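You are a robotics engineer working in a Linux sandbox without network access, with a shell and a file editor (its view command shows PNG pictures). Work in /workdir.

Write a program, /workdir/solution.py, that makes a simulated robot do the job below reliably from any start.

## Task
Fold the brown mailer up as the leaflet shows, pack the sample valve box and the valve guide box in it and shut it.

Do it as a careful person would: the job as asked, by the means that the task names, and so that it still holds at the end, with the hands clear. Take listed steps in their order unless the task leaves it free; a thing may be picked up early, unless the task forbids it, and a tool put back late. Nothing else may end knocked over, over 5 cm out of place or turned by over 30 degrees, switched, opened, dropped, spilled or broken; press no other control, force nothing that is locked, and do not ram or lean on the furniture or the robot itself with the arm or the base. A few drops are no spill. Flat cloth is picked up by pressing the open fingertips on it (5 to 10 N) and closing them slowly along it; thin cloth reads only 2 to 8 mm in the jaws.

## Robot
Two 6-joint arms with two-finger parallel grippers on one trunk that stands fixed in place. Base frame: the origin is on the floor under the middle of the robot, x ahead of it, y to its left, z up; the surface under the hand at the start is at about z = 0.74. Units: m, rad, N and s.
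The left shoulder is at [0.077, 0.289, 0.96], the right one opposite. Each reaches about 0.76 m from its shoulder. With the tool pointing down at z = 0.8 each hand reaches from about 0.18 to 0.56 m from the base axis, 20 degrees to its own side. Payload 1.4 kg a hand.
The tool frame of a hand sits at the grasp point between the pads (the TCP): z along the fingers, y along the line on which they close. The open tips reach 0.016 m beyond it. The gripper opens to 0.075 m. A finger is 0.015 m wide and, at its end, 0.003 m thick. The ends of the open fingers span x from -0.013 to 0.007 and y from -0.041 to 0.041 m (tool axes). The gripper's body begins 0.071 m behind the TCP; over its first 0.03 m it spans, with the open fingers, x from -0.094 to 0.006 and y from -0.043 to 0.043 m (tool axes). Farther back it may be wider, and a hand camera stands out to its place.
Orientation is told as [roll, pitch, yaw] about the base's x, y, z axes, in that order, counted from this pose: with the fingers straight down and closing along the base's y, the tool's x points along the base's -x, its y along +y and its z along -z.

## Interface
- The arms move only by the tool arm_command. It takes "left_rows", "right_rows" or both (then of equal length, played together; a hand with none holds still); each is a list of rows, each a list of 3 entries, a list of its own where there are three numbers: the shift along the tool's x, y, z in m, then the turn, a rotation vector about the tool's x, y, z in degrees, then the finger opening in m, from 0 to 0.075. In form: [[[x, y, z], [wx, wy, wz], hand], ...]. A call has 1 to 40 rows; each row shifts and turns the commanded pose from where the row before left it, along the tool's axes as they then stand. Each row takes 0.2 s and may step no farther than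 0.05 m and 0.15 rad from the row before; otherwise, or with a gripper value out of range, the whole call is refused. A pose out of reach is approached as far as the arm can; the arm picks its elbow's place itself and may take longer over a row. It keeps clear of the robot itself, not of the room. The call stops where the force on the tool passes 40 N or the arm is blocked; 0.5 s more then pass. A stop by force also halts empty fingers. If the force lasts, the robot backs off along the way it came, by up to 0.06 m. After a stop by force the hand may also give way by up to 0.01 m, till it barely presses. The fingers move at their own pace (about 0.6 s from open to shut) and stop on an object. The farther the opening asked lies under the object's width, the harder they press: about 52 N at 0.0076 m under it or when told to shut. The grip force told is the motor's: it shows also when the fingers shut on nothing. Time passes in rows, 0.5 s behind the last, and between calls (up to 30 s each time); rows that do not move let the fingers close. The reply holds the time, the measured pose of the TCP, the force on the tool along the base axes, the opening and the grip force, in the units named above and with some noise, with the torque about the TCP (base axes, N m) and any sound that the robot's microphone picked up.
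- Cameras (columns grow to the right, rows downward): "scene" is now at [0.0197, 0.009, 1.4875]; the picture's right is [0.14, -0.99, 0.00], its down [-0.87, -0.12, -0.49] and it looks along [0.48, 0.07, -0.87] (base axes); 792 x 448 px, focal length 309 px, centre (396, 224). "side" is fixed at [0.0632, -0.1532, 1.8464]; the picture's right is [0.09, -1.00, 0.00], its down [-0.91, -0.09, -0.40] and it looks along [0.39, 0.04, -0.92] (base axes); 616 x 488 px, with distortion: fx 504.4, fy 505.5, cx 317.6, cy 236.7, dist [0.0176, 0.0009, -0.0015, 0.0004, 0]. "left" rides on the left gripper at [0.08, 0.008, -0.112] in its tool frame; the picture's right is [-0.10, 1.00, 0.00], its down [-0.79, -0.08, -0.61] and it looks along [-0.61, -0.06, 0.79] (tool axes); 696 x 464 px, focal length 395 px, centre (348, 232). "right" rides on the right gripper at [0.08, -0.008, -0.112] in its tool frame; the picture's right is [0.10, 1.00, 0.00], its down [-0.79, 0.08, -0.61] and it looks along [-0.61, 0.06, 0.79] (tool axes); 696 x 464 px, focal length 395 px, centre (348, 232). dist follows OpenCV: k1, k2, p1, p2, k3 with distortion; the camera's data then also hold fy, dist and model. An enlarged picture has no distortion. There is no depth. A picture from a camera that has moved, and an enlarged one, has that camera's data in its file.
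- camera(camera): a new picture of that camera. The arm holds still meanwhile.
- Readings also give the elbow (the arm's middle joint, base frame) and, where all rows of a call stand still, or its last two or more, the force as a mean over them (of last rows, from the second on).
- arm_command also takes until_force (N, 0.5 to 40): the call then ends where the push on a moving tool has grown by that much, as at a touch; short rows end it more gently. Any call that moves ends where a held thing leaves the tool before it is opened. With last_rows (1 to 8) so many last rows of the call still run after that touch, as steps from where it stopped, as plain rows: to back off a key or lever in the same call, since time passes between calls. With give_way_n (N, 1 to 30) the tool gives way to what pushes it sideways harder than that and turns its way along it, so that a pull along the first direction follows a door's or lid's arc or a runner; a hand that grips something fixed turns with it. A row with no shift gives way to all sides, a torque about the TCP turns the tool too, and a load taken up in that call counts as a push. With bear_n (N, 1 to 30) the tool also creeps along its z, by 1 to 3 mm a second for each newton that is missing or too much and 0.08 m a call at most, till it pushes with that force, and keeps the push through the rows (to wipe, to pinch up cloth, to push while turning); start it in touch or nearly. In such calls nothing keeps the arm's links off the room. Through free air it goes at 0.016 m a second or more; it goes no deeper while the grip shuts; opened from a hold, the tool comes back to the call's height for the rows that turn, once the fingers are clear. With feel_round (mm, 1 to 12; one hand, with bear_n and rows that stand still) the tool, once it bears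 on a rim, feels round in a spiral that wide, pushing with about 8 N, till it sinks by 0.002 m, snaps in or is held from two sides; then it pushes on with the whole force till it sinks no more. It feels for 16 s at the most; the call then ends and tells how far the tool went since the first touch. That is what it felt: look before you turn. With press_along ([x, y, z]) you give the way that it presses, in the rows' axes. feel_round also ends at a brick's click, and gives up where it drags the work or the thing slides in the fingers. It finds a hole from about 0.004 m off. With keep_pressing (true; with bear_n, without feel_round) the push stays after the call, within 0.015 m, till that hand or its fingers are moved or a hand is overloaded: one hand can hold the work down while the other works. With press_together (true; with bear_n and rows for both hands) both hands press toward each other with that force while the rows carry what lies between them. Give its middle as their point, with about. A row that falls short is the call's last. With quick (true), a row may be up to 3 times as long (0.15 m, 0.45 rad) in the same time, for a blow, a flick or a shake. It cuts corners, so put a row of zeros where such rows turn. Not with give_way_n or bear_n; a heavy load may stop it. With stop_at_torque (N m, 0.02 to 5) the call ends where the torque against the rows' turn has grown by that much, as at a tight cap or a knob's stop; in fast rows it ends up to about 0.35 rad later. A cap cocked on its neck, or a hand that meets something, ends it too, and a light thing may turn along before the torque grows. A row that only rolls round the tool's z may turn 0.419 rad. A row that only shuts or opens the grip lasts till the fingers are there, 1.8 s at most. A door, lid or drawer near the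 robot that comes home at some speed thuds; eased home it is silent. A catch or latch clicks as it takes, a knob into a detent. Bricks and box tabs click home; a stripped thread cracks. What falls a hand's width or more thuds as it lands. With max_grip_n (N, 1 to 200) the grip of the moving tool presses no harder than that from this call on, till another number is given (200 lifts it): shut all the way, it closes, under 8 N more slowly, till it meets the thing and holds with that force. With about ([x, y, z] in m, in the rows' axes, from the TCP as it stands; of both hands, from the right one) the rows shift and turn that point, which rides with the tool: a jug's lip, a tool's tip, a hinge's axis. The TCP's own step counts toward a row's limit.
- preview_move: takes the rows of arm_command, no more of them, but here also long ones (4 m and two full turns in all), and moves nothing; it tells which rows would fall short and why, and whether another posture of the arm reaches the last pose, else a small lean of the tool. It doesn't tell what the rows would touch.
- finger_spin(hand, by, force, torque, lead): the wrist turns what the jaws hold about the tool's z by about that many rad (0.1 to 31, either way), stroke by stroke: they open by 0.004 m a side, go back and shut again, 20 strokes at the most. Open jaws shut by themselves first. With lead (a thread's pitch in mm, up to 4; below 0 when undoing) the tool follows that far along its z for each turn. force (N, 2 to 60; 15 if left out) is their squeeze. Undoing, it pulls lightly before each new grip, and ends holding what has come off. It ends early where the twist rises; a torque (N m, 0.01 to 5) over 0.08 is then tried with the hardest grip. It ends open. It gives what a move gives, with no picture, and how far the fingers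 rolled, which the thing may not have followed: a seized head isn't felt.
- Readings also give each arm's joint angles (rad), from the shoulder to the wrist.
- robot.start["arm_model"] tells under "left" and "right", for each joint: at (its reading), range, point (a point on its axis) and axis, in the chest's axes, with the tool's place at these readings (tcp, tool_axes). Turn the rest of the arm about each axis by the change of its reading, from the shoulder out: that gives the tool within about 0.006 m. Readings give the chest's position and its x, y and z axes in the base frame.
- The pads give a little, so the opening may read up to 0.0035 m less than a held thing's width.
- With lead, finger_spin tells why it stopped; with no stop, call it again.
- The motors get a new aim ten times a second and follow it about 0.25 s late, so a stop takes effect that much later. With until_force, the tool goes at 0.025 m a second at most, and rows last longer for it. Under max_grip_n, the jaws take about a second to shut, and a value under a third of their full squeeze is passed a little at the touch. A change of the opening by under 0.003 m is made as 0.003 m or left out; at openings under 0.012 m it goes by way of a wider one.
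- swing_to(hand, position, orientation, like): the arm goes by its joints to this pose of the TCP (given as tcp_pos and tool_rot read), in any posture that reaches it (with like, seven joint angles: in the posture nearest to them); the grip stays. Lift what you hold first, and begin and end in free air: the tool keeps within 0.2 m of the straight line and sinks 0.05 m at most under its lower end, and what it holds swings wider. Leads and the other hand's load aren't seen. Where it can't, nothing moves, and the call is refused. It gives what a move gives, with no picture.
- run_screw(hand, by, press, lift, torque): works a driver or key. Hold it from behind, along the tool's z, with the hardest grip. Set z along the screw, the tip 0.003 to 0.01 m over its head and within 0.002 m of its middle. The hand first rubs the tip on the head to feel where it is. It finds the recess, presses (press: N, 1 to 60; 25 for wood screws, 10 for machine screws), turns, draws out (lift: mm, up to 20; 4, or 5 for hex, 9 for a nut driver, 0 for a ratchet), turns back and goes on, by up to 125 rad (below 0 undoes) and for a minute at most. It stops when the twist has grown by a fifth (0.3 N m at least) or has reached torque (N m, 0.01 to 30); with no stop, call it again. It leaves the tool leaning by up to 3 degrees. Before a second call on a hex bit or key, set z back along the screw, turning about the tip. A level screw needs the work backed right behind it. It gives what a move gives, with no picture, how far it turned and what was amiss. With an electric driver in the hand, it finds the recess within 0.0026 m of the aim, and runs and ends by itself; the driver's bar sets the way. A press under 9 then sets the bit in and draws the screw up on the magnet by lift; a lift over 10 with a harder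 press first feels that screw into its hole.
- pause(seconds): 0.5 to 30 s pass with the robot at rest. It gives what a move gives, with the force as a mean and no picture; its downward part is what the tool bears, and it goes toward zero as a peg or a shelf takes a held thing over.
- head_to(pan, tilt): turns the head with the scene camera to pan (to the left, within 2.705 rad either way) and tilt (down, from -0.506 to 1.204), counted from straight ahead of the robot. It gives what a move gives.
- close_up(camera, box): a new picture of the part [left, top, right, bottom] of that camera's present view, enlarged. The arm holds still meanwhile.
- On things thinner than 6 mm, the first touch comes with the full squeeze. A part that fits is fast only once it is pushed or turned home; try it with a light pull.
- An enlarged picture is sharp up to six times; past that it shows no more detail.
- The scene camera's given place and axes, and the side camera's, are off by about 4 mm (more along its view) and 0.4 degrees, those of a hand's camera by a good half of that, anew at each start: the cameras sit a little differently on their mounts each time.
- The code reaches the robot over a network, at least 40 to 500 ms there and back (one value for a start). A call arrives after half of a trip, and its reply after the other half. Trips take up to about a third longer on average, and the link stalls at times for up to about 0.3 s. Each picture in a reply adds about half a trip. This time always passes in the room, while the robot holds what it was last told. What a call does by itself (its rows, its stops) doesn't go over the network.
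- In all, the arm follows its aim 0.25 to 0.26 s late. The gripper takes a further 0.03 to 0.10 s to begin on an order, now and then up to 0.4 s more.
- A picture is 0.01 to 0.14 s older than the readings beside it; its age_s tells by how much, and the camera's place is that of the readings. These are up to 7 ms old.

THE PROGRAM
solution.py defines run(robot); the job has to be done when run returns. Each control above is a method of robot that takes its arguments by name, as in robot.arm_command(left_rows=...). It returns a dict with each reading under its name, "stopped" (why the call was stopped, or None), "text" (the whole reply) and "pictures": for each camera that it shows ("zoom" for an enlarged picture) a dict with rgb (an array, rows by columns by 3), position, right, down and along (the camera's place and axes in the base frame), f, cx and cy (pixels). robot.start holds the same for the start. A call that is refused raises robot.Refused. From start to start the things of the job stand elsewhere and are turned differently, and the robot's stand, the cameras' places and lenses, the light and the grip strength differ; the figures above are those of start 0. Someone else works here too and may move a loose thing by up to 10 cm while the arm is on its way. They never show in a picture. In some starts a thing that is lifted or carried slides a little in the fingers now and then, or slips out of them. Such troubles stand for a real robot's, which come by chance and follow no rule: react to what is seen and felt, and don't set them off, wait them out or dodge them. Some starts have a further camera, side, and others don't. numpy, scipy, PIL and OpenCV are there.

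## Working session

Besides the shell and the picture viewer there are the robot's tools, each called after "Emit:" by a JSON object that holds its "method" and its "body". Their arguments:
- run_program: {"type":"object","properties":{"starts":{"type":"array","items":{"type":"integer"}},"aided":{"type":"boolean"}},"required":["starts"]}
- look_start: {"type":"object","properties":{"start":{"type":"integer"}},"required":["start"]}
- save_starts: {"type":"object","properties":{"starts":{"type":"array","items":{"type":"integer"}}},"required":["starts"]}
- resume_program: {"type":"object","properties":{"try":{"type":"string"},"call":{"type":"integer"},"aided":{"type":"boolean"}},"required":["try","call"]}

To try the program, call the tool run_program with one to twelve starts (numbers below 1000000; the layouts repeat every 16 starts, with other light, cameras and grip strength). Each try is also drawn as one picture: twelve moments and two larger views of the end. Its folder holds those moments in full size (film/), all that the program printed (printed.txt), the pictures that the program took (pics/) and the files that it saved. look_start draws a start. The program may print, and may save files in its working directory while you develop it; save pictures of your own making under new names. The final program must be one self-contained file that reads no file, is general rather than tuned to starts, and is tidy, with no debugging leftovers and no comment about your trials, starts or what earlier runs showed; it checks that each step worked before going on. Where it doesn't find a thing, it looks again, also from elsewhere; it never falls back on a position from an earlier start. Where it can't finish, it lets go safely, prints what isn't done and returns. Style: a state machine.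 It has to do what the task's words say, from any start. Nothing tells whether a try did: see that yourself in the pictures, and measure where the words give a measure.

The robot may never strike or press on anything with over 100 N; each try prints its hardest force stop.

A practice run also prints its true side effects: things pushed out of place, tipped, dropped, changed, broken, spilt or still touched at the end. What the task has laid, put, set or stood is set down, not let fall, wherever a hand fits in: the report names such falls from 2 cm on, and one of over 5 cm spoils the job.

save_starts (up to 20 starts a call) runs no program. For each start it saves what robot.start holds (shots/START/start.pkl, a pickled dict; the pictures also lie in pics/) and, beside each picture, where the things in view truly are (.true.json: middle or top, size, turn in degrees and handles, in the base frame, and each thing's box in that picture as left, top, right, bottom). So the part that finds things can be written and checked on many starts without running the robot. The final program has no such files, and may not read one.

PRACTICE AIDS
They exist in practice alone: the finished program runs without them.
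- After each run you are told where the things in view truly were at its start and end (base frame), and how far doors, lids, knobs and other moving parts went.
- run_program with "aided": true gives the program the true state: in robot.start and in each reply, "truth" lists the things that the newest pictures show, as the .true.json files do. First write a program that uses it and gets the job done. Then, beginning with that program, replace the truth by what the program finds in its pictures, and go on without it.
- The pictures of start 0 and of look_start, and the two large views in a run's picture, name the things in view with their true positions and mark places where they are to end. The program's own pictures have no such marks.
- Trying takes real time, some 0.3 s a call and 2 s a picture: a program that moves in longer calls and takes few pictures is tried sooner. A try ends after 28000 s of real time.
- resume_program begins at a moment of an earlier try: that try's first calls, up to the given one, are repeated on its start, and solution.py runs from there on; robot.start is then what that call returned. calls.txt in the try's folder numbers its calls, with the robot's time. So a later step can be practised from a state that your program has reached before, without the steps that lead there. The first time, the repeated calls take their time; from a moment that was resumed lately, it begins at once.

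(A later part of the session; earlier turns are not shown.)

```bash
cd /workdir; cat job.py
```

```text
# ---------------------------------------------------------------- the job

X, Y, UP = np.eye(3)
SIZES = {'sample valve box': np.array([0.125, 0.036, 0.034]), 'valve guide box': np.array([0.070, 0.042, 0.020])}
PARKS = {'sample valve box': (0.53, 0.44), 'valve guide box': (0.39, -0.47)}
BERTHS = {'valve guide box': (0.028, 20), 'sample valve box': (-0.019, 0)}  # place in the tray, and degrees of tip
CREASE = 1.1  # N m that it takes to fold a metre of crease
LID = ('L', 'T', 'lW', 'rW')
LID_LEFT = on_table([0.35, 0.02, 0.0])
LID_AWAY = on_table([0.38, 0.0, -np.pi / 2])
# The fingertip's way behind an ear: the ear's angle, the spot on the flat blank, and the hand's heading, lean and roll.
EAR_WAYS = {'B': [(-8, 130, 76, 25, 52, 70), (45, 130, 82, 40, 53, 60), (85, 130, 86, 60, 52, 40), (105, 130, 84, 70, 47, 25),
                  (125, 129, 77, 80, 46, 12), (142, 129, 71, 88, 46, 2)],
            'F': [(-8, 134, 73, 10, 52, 0), (50, 134, 78, 10, 52, 0), (100, 130, 90, 2, 52, 0), (141, 129, 90, -7, 52, 0)]}
# The way of two fingertips that shut the lid: angles of lid and tuck flap, mm from their hinge on each, and the push.
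LID_WAY = [(-3, 86, -3, 44, 0), (0, 104, 13, 44, 1), (3, 118, 23, 42, 3), (20, 120, 32, 40, 3), (35, 121, 36, 38, 3), (50, 122, 36, 34, 3),
           (62, 124, 36, 30, 3), (70, 116, 35, 30, 3), (72, 70, 34, 36, 3), (74, 35, 32, 45, 3), (82, 15, 30, 45, 4), (90, 8, 28, 45, 12)]


def steps(a, b, by):
    return np.linspace(a, b, int(np.ceil(abs(b - a) / by)) + 1)


class Hands(Rig):
    """What the hands can do to the mailer and the two boxes."""

    def __init__(self, robot):
        super().__init__(robot)
        self.M = None
        self.angles = {}
        self.boxes = {}

    def panels(self, M, names):
        """Blocks round some panels of the mailer at M."""
        blocks, places = [], frames(self.angles)
        for name in names:
            outline = np.array(PANELS[name][3]) / 1000
            low, high = outline.min(0), outline.max(0)
            blocks.append((M @ places[name] @ pose([*(low + high) / 2, 0.0015]), [*(high - low) / 2, 0.002]))
        return blocks

    def obstacles(self):
        return [(T, SIZES[name] / 2) for name, T in self.boxes.items()] + ([] if self.M is None else self.panels(self.M, PANELS))

    def at(self, point, z, y, touch=(0, 0)):
        """A tool pose from a fingertip place in the mailer's axes, in mm."""
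        return self.M @ aimed(np.array(point) / 1000, z, y, np.array(touch) / 1000)

    def pause(self, seconds):
        self.take(self.robot.pause(seconds=seconds))

    def press(self, spots, force, spot=(0, 0)):
        """Set hovering fingertips down gently at their poses and bear on them."""
        self.move({a: [raised(T, 0.007)] for a, T in spots.items()})
        self.settle(list(spots), 0.002)
        self.move({a: [raised(T, -0.002), Go(T, None, -force * UP, spot)] for a, T in spots.items()}, 0.022)

    def pin(self, arm, point, z, y, opening=0.07, force=20):
        """Hold the card down with both fingertips."""
        T = max((self.at(point, z, np.multiply(y, flip)) for flip in (1, -1)),
                key=lambda T: self.ease(arm, [T, raised(T, 0.09)], opening))
        self.travel(arm, raised(T, 0.09), opening)
        self.press({arm: T}, force)

    def unpin(self, arm):
        self.move({arm: [arm.goal(), raised(arm.goal(), 0.09)]})

    def stroke(self, arm, points):
        """Poses that lead the shut fingertips over points, as many of them as are in easy reach."""
        best = (0, 0, [])
        blocks = STAND + [self.leaflet] + [(T, SIZES[name] / 2) for name, T in self.boxes.items()]
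        for lean, roll in ((3, 0), (3, 1), (3, -1), (18, 1), (18, -1), (32, 1), (32, -1)):
            way = []
            for p in points:
                away = unit((p - [0.06, 0.3 * arm.s, 0]) * [1, 1, 0])
                T = aimed(p, leaning(lean, away), np.cross(UP, away)) @ pose([0, 0, 0], Rz(roll * np.pi / 2))
                joints = [arm.joints_for(raised(T, h)) for h in (0, 0.05)]
                if min(map(slack, joints)) < 0.08 or min(gap(*balls(arm, q, 0), blocks) for q in joints) < 0.005:
                    break
                way.append(T)
            best = max(best, (len(way), -lean, way), key=lambda b: b[:2])
        return best[2]

    def slide_blank(self, goal):
        """Catch the flat blank between two fingertips in opposite nooks and slide it towards goal, as far as one stroke gets."""
        start, end = flat_of(self.M), flat_of(goal)
        end[2] = start[2] + (end[2] - start[2] + np.pi) % (2 * np.pi) - np.pi
        places = [on_table(start + (end - start) * u) for u in np.linspace(0, 1, 13)]
        best = (0, None)
        for one, two in (((145, -62), (-145, 62)), ((145, 62), (-145, -62)), ((87, 228), (-145, -62)), ((-87, 228), (145, -62))):
            for nooks in ((one, two), (two, one)):
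                ways = [self.stroke(a, [apply(M, [x / 1000, y / 1000, 0.001]) for M in places])
                        for a, (x, y) in zip((self.left, self.right), nooks)]
                count = 0
                for A, B in zip(*ways):
                    (a, ra), (b, rb) = balls(self.left, self.left.joints_for(A), 0), balls(self.right, self.right.joints_for(B), 0)
                    if (norm(a[:, None] - b, axis=2) - ra[:, None] - rb).min() < 0.03:
                        break
                    count += 1
                best = max(best, (count, [w[:count] for w in ways], nooks), key=lambda b: b[0])
        if best[0] < 3:
            raise Stuck('the hands do not reach the blank')
        count, ways, nooks = best
        plans, landings, ends = {}, {}, {}
        for arm, way, facing, nook in zip((self.left, self.right), ways, ways[::-1], nooks):
            outward = np.r_[np.sign(nook), 0] * 0.009
            landings[arm] = pose(places[0][:3, :3] @ outward) @ way[0]
            ends[arm] = pose(places[count - 1][:3, :3] @ outward) @ way[-1]
            plans[arm] = [Go(T, None, 4 * unit((U - T)[:3, 3]) - 4 * UP) for T, U in zip(way, facing)]
            self.travel(arm, raised(landings[arm], 0.04), 0.0)
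        self.press(landings, 4)
        self.move(plans, [0.02, 0.06], rest=2)
        self.move({a: [T, raised(T, 0.05)] for a, T in ends.items()}, [0.03, 0.1])
        self.M = places[count - 1]

    def wall_grasp(self, x, lean, flip, upright=84):
        """A tool pose, in the mailer's axes, that has the front wall's top between the fingertips."""
        return frames({'F': upright})['F'] @ aimed([x, -0.101, 0.0015], [np.sin(rad(lean)), np.cos(rad(lean)), 0], UP * flip)

    def pinch(self, arm, T, near, force=0):
        self.travel(arm, near, 0.04)
        self.move({arm: [T]})
        self.settle([arm], 0.002)
        self.move({arm: [Go(T, 0.0)]}, rest=5, max_grip_n=35)
        if force:
            self.move({arm: [Go(T, None, -force * UP)]})

    def let_go(self, arm, away=None):
        T = arm.goal()
        self.move({arm: [T, Go(T, 0.03)]}, rest=2, max_grip_n=200)
        self.move({arm: [backed(T, 0.05) if away is None else away]})

    def hold_front(self, arm, x=0.05):
        """Hold the mailer down by its upright front wall, from the arm's own side."""
        T = self.M @ self.wall_grasp(-x * arm.s, 42 * arm.s, arm.s, self.angles['F'])
        self.pinch(arm, T, raised(T, 0.045), 12)

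    def turn_tray(self, goal):
        """Take the mailer by its upright front wall and slide it to goal."""
        start, end = flat_of(self.M), flat_of(goal)
        places = [on_table(start + (end - start) * u) for u in np.linspace(0, 1, 9)]
        options = []
        for arm, x, lean, flip in itertools.product(self.arms.values(), (-0.06, -0.03, 0.03, 0.06), (0, 15, -15, 30, -30), (1, -1)):
            way = [M @ self.wall_grasp(x, lean, flip, 80) for M in places]
            ease = self.ease(arm, way + [raised(way[0], 0.045), raised(way[-1], 0.045)], 0.04)
            if ease > 0:
                room = min(gap(*(b[10:] for b in balls(arm, arm.joints_for(T), 0)), self.panels(M, LID)) for M, T in zip(places, way))
                options.append((min(ease, 8 * room), arm, way))
        if not options:
            raise Stuck('no hand can turn the mailer')
        _, arm, way = max(options, key=lambda o: o[0])
        self.go_home(self.other(arm))
        self.pinch(arm, way[0], raised(way[0], 0.045))
        self.move({arm: [raised(T, 0.001) for T in way]}, 0.08, rest=2)
        self.M = goal
        self.let_go(arm)

    def ease(self, arm, poses, grip=0.0):
        """How easily the arm takes these poses: under zero, it cannot."""
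        joints = [arm.joints_for(T) for T in poses]
        spare = min(map(slack, joints))
        if spare < 0.02:
            return -1.0
        return min(spare - 0.02, 5 * min(gap(*balls(arm, q, grip), STAND + [self.leaflet]) for q in joints))

    def crease(self, hinges, out, length, roll=38, weight=22, squeeze=11):
        """Break a flat flap's crease: one fingertip stands behind the hinge, the other grips the edge and the hand rolls."""
        out = np.array([*out, 0.0])
        wide, tight = min(75, length + 14), length + 6

        def poses(hinge, flip):
            def hand(degrees, height, width):
                z, y = leaning(degrees, out), leaning(degrees + 90, out)
                return self.at([*hinge, 3 + height] - 6 * out, z, y * flip, (0, -flip * width / 2))
            return (hand(-4, 40, wide), hand(-4, 0, wide), hand(-4, 0, tight), hand(roll, 0, tight - 2), hand(roll, 0, 75),
                    backed(hand(roll, 30, 75), 0.02))

        arm, (above, down, shut, rolled, end, away), flip = max(
            ((a, poses(h, f), f) for a in self.arms.values() for h in hinges for f in (1, -1)), key=lambda option: self.ease(*option[:2], 0.075))
        push = -weight * UP, (0, -flip * tight / 2000)
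        self.go_home(self.other(arm))
        self.travel(arm, above, wide / 1000)
        self.press({arm: down}, weight, push[1])
        self.move({arm: [Go(shut, (tight - 6) / 1000, *push)]}, rest=4, max_grip_n=squeeze)
        self.move({arm: [Go(rolled, None, *push)]}, 0.09, rest=4)
        self.move({arm: [Go(end, 0.075, *push)]}, rest=2, max_grip_n=200)
        self.move({arm: [end, away]})

    def behind(self, panel, angles, point, z, y, force, opening=0.0, spot=(0, 0)):
        """The fingertip pushing on the outer face of a panel, at a point given as on the flat blank."""
        F = frames({**self.angles, **angles})[panel]
        p = apply(F, [point[0] / 1000, point[1] / 1000, -0.002])
        p[2] = max(p[2], 0.002)
        return Go(self.M @ aimed(p, z, y, spot), opening, self.M[:3, :3] @ F[:3, 2] * force, spot)

    def wedge(self, arm, T, out):
        """Slide the fingertips along the bench under a flap's raised edge, to T."""
        before = pose(self.M[:3, :3] @ out * 0.035) @ T
        self.travel(arm, raised(before, 0.04), 0.0)
        self.press({arm: before}, 2)
        self.move({arm: [Go(T, None, -2 * UP)]}, 0.05)

    def raise_wall(self, arm, wall, x, arc, hold=12):
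        """Push the front or back wall up and well beyond upright; arc lists (degrees, mm from the hinge)."""
        out = Y if wall == 'B' else -Y
        arc = [(a, np.interp(a, *zip(*arc))) for a in np.unique(np.r_[steps(arc[0][0], arc[-1][0], 10), [a for a, r in arc]])]
        way = max(([self.behind(wall, {wall: a}, (x, out[1] * (56.5 + r)), leaning(52, -out), out * flip, CREASE * 180 / r * min(1, a / 15))
                    for a, r in arc] for flip in (1, -1)), key=lambda w: self.ease(arm, [go.pose for go in w]))
        self.wedge(arm, way[0].pose, out)
        self.move({arm: way})
        self.pause(hold)
        self.move({arm: [backed(way[-1].pose, 0.13)]})
        self.angles[wall] = 87

    def fold_ear(self, arm, wall, hold=11):
        """Push an ear on the arm's side round its upright hinge, well beyond square; low down, so that its wall stays put."""
        side, back, ear = -arm.s, (1 if wall == 'B' else -1), arm.name[0] + wall + 'E'
        table, way = np.array(EAR_WAYS[wall]), []
        for a in steps(table[0, 0], table[-1, 0], 15):
            out, height, heading, lean, roll = (np.interp(a, table[:, 0], column) for column in table.T[1:])
            towards = -side * np.cos(rad(heading)) * X + np.sin(rad(heading)) * Y
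            z = leaning(lean, towards)
            way.append(self.behind(ear, {ear: a}, (side * out, back * height), z, turn(z * side * rad(roll)) @ np.cross(UP, towards),
                                   CREASE * 57 / 40 * (a > 0)))
        ready = pose(self.M[:3, :3] @ Y * back * 0.012) @ way[0].pose
        self.travel(arm, pose(self.M[:3, :3] @ [side * 0.04, 0, 0.02]) @ ready, 0.0)
        self.move({arm: [ready]}, 0.07)
        self.settle([arm], 0.002)
        self.move({arm: way})
        self.pause(hold)
        self.move({arm: [go.pose for go in way[:5:-1]] + [raised(backed(way[6].pose, 0.04), 0.03)]})
        self.angles[ear] = 90

    def stand_back(self, arm):
        """Bring the back wall upright, by a push behind the lid's wing."""
        side, wing = -arm.s, arm.name[0] + 'W'
        towards = -side * np.cos(rad(15)) * X + np.sin(rad(15)) * Y
        way = [self.behind(wing, {'B': a}, (side * 115, 175), leaning(60, towards), side * towards, 0) for a in (56, 70, 82, 94)]
        aside = pose(self.M[:3, :3] @ X * side * 0.05)
        self.travel(arm, aside @ way[0].pose, 0.0)
        self.move({arm: way}, 0.07, rest=3)
        self.move({arm: [way[2].pose, aside @ way[2].pose]})
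        self.angles['B'] = 86

    def roll_side(self, arm, holder):
        """Raise the side wall on the arm's side, roll its inner half over the ears and pinch it home."""
        side, key = -arm.s, arm.name[0]
        def hand(outer, top, inward, forward, along, opening=0.0):
            R = Rx(rad(forward)) @ Ry(side * rad(inward))
            angles = {key + 'O': outer, key + 'T': min(top / 2, 90), key + 'I': top - min(top / 2, 90)}
            force = CREASE * 110 / (42 if top else 112) * min(1, outer / 15)
            spot = (0.006 * forward / 40, side * opening / 2)
            return self.behind(key + 'I', angles, (side * np.interp(outer, (20, 90), (212, 205)), along), R @ -UP, R @ -X, force, opening, spot)
        rise = [hand(a, 0, np.interp(a, (30, 90), (52, 35)), np.interp(a, (20, 90), (0, 25)), -30) for a in steps(0, 90, 10)]
        over = [hand(90, a, np.interp(a, (0, 70), (35, 0)), np.interp(a, (0, 60), (25, 40)), np.interp(a, (0, 80), (-30, 0)))
                for a in steps(10, 80, 10)]
        astride = [hand(90, a, 0, 40, np.interp(a, (80, 155), (0, 20)), w / 1000) for a, w in ((80, 56), (95, 58), (115, 52), (135, 42), (155, 28), (172, 15))]
        held, self.clicks = holder.goal(), 0
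        edge = self.M @ pose([-side * 0.093, 0, 0])
        self.move({holder: [held, edge @ pose([0, 0, 0], Ry(-side * rad(5.5))) @ inv(edge) @ held]}, 0.05)
        self.wedge(arm, rise[0].pose, side * X)
        self.move({holder: [held, Go(held, None, -16 * UP)]}, 0.05)
        self.move({arm: rise})
        self.move({arm: over}, 0.08)
        self.move({arm: astride[:1]}, 0.025)
        self.move({arm: astride[1:3]}, 0.025)
        self.move({arm: astride[3:]}, 0.025)
        show(self, 'closing', arm)
        self.latch(arm)

    def latch(self, arm):
        """Press on the doubled side wall's top with the palm and close the fingers lightly on it, until the tabs click."""
        side, key = -arm.s, arm.name[0]
        T = self.M @ aimed([side * 0.088, 0.024, 0.012], leaning(46, Y), -X, (0.006, 0))
        self.move({arm: [Go(raised(T, 0.012), 0.017)]}, 0.03, rest=2)
        self.move({arm: [Go(T, None, -4 * UP), Go(T, None, -10 * UP)]}, 0.02, rest=1)
        for opening, outward, down in ((0.0125, 4, 10), (0.0095, 8, 12), (0.009, 9, 14), (0.0, 0, 22)):
            self.move({arm: [Go(T, opening, self.M[:3, 0] * side * outward - down * UP)]}, rest=4)
            show(self, 'w%.1f' % (1000 * opening), arm, only=['B', 'F'] + [key + k for k in 'OTI'])
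            if self.clicks:
                break
        self.move({arm: [Go(T, 0.0125, -12 * UP), Go(raised(T, -0.002), None, -17 * UP)]}, 0.02, rest=2)
        self.move({arm: [raised(T, 0.004), Go(raised(T, 0.004), 0.03)]}, rest=2)
        self.move({arm: [raised(T, 0.08)]})
        self.angles.update({key + 'O': 90, key + 'T': 90, key + 'I': 90})

    def fold_tuck(self, arm, holder, hold=11):
        """One hand holds the upright lid from its side, the other pushes the tuck flap over, well beyond square."""
        side = -arm.s
        T = self.M @ frames(self.angles)['L'] @ aimed([-side * 0.064, 0.182, 0.0015], [side * 0.9, -0.43, 0], UP * side)
        self.pinch(holder, T, backed(T, 0.09))
        show(self, 'lid held', holder)
        way = [self.behind('T', {'T': a}, (side * 25, 271), leaning(35, -side * X), -side * Y, CREASE * 154 / 42 * (a > 15), spot=(0.004, 0))
               for a in steps(0, 158, 14)]
        self.travel(arm, raised(way[0].pose, 0.05), 0.0)
        self.move({arm: way[:4]})
        show(self, 'tuck', arm, holder)
        self.move({arm: way[4:8]})
        show(self, 'tuck', arm, holder)
        self.move({arm: way[8:]})
        show(self, 'tuck', arm, holder)
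        self.pause(hold)
        self.move({arm: [go.pose for go in way[:5:-1]] + [backed(way[6].pose, 0.05)]})
        self.angles['T'] = 90
        self.go_home(arm)
        self.let_go(holder, backed(T, 0.09))

    def fold_wing(self, arm, hold=11):
        """Push the lid's wing on the arm's side round its upright hinge, well beyond square."""
        side, wing, way = -arm.s, arm.name[0] + 'W', []
        for a in steps(-14, 160, 15):
            towards = Rz(-side * rad(np.interp(a, (60, 160), (15, 48)))) @ X * -side
            way.append(self.behind(wing, {wing: a}, (side * 126, 176), leaning(62, towards), side * towards, CREASE * 100 / 44 * (a > 0),
                                   spot=(np.interp(a, (20, 160), (0.006, -0.003)), 0)))
        self.travel(arm, pose(self.M[:3, 0] * side * 0.04) @ way[0].pose, 0.0)
        self.move({arm: way[:5]})
        show(self, 'wing', arm)
        self.move({arm: way[5:9]})
        show(self, 'wing', arm)
        self.move({arm: way[9:]})
        show(self, 'wing', arm)
        self.pause(hold)
        self.move({arm: [go.pose for go in way[:6:-1]] + [backed(way[7].pose, 0.06)]})
        self.angles[wing] = 90

    def astride_lid(self, arm, lid, tuck, on_lid, on_tuck, force):
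        """One fingertip on the lid and the other on the tuck flap, so many mm from the hinge between them."""
        places, side = frames({**self.angles, 'L': lid, 'T': tuck}), -arm.s
        back = apply(places['L'], [side * 0.015, 0.2291 - on_lid / 1000, 0])
        span = back - apply(places['T'], [side * 0.015, 0.2291 + on_tuck / 1000, 0])
        spot = (0.004, -side * norm(span) / 2)
        z = np.cross(unit(span), X) - 0.45 * side * X
        return Go(self.M @ aimed(back, z, -side * span, spot), norm(span), -force * UP, spot)

    def shut(self, arm):
        """Fold the lid down between two fingertips that keep the tuck flap bent in, so that it enters behind the front wall."""
        way = [self.astride_lid(arm, *row) for row in LID_WAY]
        self.travel(arm, raised(way[0].pose, 0.025), way[0].grip)
        self.move({arm: way[:1]})
        self.settle([arm], 0.002)
        for go, row in zip(way[1:], LID_WAY[1:]):
            self.move({arm: [go]}, 0.05)
            show(self, 'lid%d' % row[0], arm, only=['L', 'T', 'lW', 'rW'])
        self.pause(10)
        T = arm.goal()
        self.move({arm: [T, raised(T, 0.06)]}, 0.04)
        self.angles.update(L=90, T=90)

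    def carry(self, arm, name, goals, narrow=False):
        """Take a box across its width and set it down at one of these poses."""
        B, size = self.boxes[name], SIZES[name]
        best = (np.inf, None)
        for pitch, tilt, flip in itertools.product((0, 15, -15, 30, -30, 45, -45), (0, 12, -12, 24, -24), (1, -1)):
            R = Rx(rad(tilt)) @ Ry(rad(pitch))
            grasp = aimed(UP * (size[2] / 2 - 0.014 + 0.012 * abs(np.sin(rad(tilt)))), R @ -UP, R @ Y * flip)
            cost = abs(pitch) / 30 + abs(tilt) / 8
            ease = self.ease(arm, [B @ grasp, backed(B @ grasp, 0.06)], 0.075) if cost - 0.6 < best[0] else -1
            for G in goals if ease > 0.02 else ():
                way = [G @ grasp, backed(G @ grasp, 0.08)]
                spare = min(ease, self.ease(arm, way, 0.05), 0.6)
                if spare > 0.02 and cost - spare < best[0] and way[0][2, 0] < (0.1 if narrow else 0.6):
                    best = (cost - spare, grasp, G)
        if best[1] is None:
            raise Stuck('the %s is out of reach' % name)
        _, grasp, G = best
        T = B @ grasp
        self.travel(arm, backed(T, 0.06), 0.075)
        self.move({arm: [T]})
        self.settle([arm], 0.002)
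        self.move({arm: [Go(T, 0.0)]}, rest=7, max_grip_n=12)
        show(self, 'taken f%.0f' % self.reply[arm.name + '_finger_force'], arm, only=[])
        del self.boxes[name]
        arm.cargo = np.array([[*apply(inv(grasp), X * x), norm(size[1:]) / 2, 0] for x in np.linspace(-0.42, 0.42, 5) * size[0]])
        self.move({arm: [raised(T, 0.045)]})
        T, over, lowered = (G @ pose([0, 0, height]) @ grasp for height in (0, 0.092, 0.015))
        beside = pose(self.M[:3, 0] * -arm.s * 0.23) @ over
        way = [raised(beside, -0.045), beside, over] if narrow else [raised(T, 0.045)]
        self.travel(arm, way[0])
        self.move({arm: way + [lowered]}, 0.09)
        arm.cargo = arm.cargo[:0]
        self.settle([arm], 0.0015)
        self.move({arm: [raised(T, -0.002)]}, 0.02)
        show(self, 'set', arm, only=[])
        self.move({arm: [Go(raised(T, -0.001), size[1] + 0.009)]}, rest=3, max_grip_n=200)
        self.move({arm: [raised(T, 0.015), raised(backed(T, 0.07), 0.015)]}, [0.04, 0.1])
        self.boxes[name] = on_table(flat_of(G)) @ pose([0, 0, size[2] / 2])

    def park(self, arm, name):
        self.carry(arm, name, [pose([*PARKS[name], TABLE + SIZES[name][2] / 2], Rz(a)) for a in np.arange(0, 2 * np.pi, np.pi / 8)])

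    def pack(self, arm, name):
        """Set a box into the tray, tipped a little about its length so that the hand clears the nearer wall."""
        (length, width, height), (y, tip) = SIZES[name], BERTHS[name]
        edge = np.sign(tip) * width / 2
        G = self.M @ pose([-arm.s * (0.125 - length) / 2.2, y - edge, 0.003], Rx(rad(tip))) @ pose([0, edge, height / 2])
        self.carry(arm, name, [G, G @ pose([0, 0, 0], Rz(np.pi))], True)

    def viewpoints(self, arm, count):
        """Hand camera poses round the flat blank that differ much in all joints."""
        chance, found = np.random.default_rng(1), []
        other = self.other(arm)
        others, blocks = balls(other, other.q, other.width), [BENCH, self.leaflet] + self.obstacles()
        for _ in range(1500):
            z = leaning(chance.uniform(0, 60), Rz(chance.uniform(0, 7)) @ X)
            R = aimed([0, 0, 0], z, Rz(chance.uniform(0, 7)) @ X)[:3, :3]
            target = apply(self.M, [0, 0.03, 0]) + [*chance.uniform(-0.04, 0.04, 2), 0]
            T = pose(target - R @ (arm.mount[:3, 3] + unit([-0.4, 0, 0.9]) * chance.uniform(0.26, 0.32)), R)
            q = arm.joints_for(T)
            if slack(q) > 0.1 and (R @ unit([-0.4, 0, 0.9]))[2] < -0.6 and self.room(arm, q, 0.075, blocks, others) > 0.03:
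                found.append((q, T))
        chosen = found[:1]
        while len(chosen) < min(count, len(found)):
            chosen.append(max(found, key=lambda f: min(norm((f[0] - c[0]) * [2, 2, 1.5, 1, 1, 0.5]) for c in chosen)))
        return [T for q, T in sorted(chosen, key=lambda c: c[0][5])]

    def learn_arm(self, arm, count):
        """Find the arm's errors from hand camera pictures of the flat blank."""
        views = []
        for T in self.viewpoints(arm, count):
            if self.way_to(arm, T, 0.075) is None:
                continue
            self.travel(arm, T, 0.075)
            self.pause(0.5)
            c = self.picture(arm.name)
            guess = inv(arm.camera_at(arm.q, arm.way)) @ self.M
            seen, weight, points, _ = fit_flat(c, guess) if len(views) < 3 else fit_flat(c, guess, (0.01, 0.03), (20, 12, 6, 4, 4))
            if points > 60:
                views.append((arm.q.copy(), arm.way.copy(), seen, weight))
                fit = calibrate(arm, views, self.M, 0.0003)
        self.go_home(arm)
        return len(views), fit.cost

    def head_view(self, centre, half):
        """An enlarged head camera picture round a point."""
        c = self.head
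        Xc = apply(inv(campose(c)), centre)
        (u, v), (h, w) = pix(c, Xc), c['shape']
        du = c['f'] * half / Xc[2]
        box = [max(0, u - du), max(0, v - du * 0.8), min(w, u + du), min(h, v + du * 0.8)]
        return self.robot.close_up(camera='scene', box=[int(b) for b in box])['pictures']['zoom']

    def survey(self):
        self.go_home(*sorted(self.arms.values(), key=lambda a: -abs(a.goal()[1, 3])))
        self.take(self.robot.head_to(pan=0.0, tilt=1.08))
        c = self.picture('scene')
        self.head = {**{k: v for k, v in c.items() if k != 'rgb'}, 'shape': c['rgb'].shape[:2]}
        M, _ = find_blank([c])
        seen = fit_flat(c, inv(campose(c)) @ M, (0.01, 0.02), (8, 6, 4, 3))[0]
        self.M = on_table(flat_of(campose(c) @ seen))
        c = self.head_view(apply(self.M, [0, 0.06, 0]), 0.33)
        seen = fit_flat(c, seen, (0.005, 0.008), (10, 6, 4, 3))[0]
        self.M = on_table(flat_of(campose(c) @ seen))
        self.eye = self.M @ inv(seen)

    def see_flat(self):
        c = self.head_view(apply(self.M, [0, 0.06, 0]), 0.33)
        seen = fit_flat(c, inv(self.eye) @ self.M, (0.02, 0.05), (30, 20, 10, 6, 4, 3))[0]
        self.M = on_table(flat_of(self.eye @ seen))
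        self.eye = self.M @ inv(seen)
```

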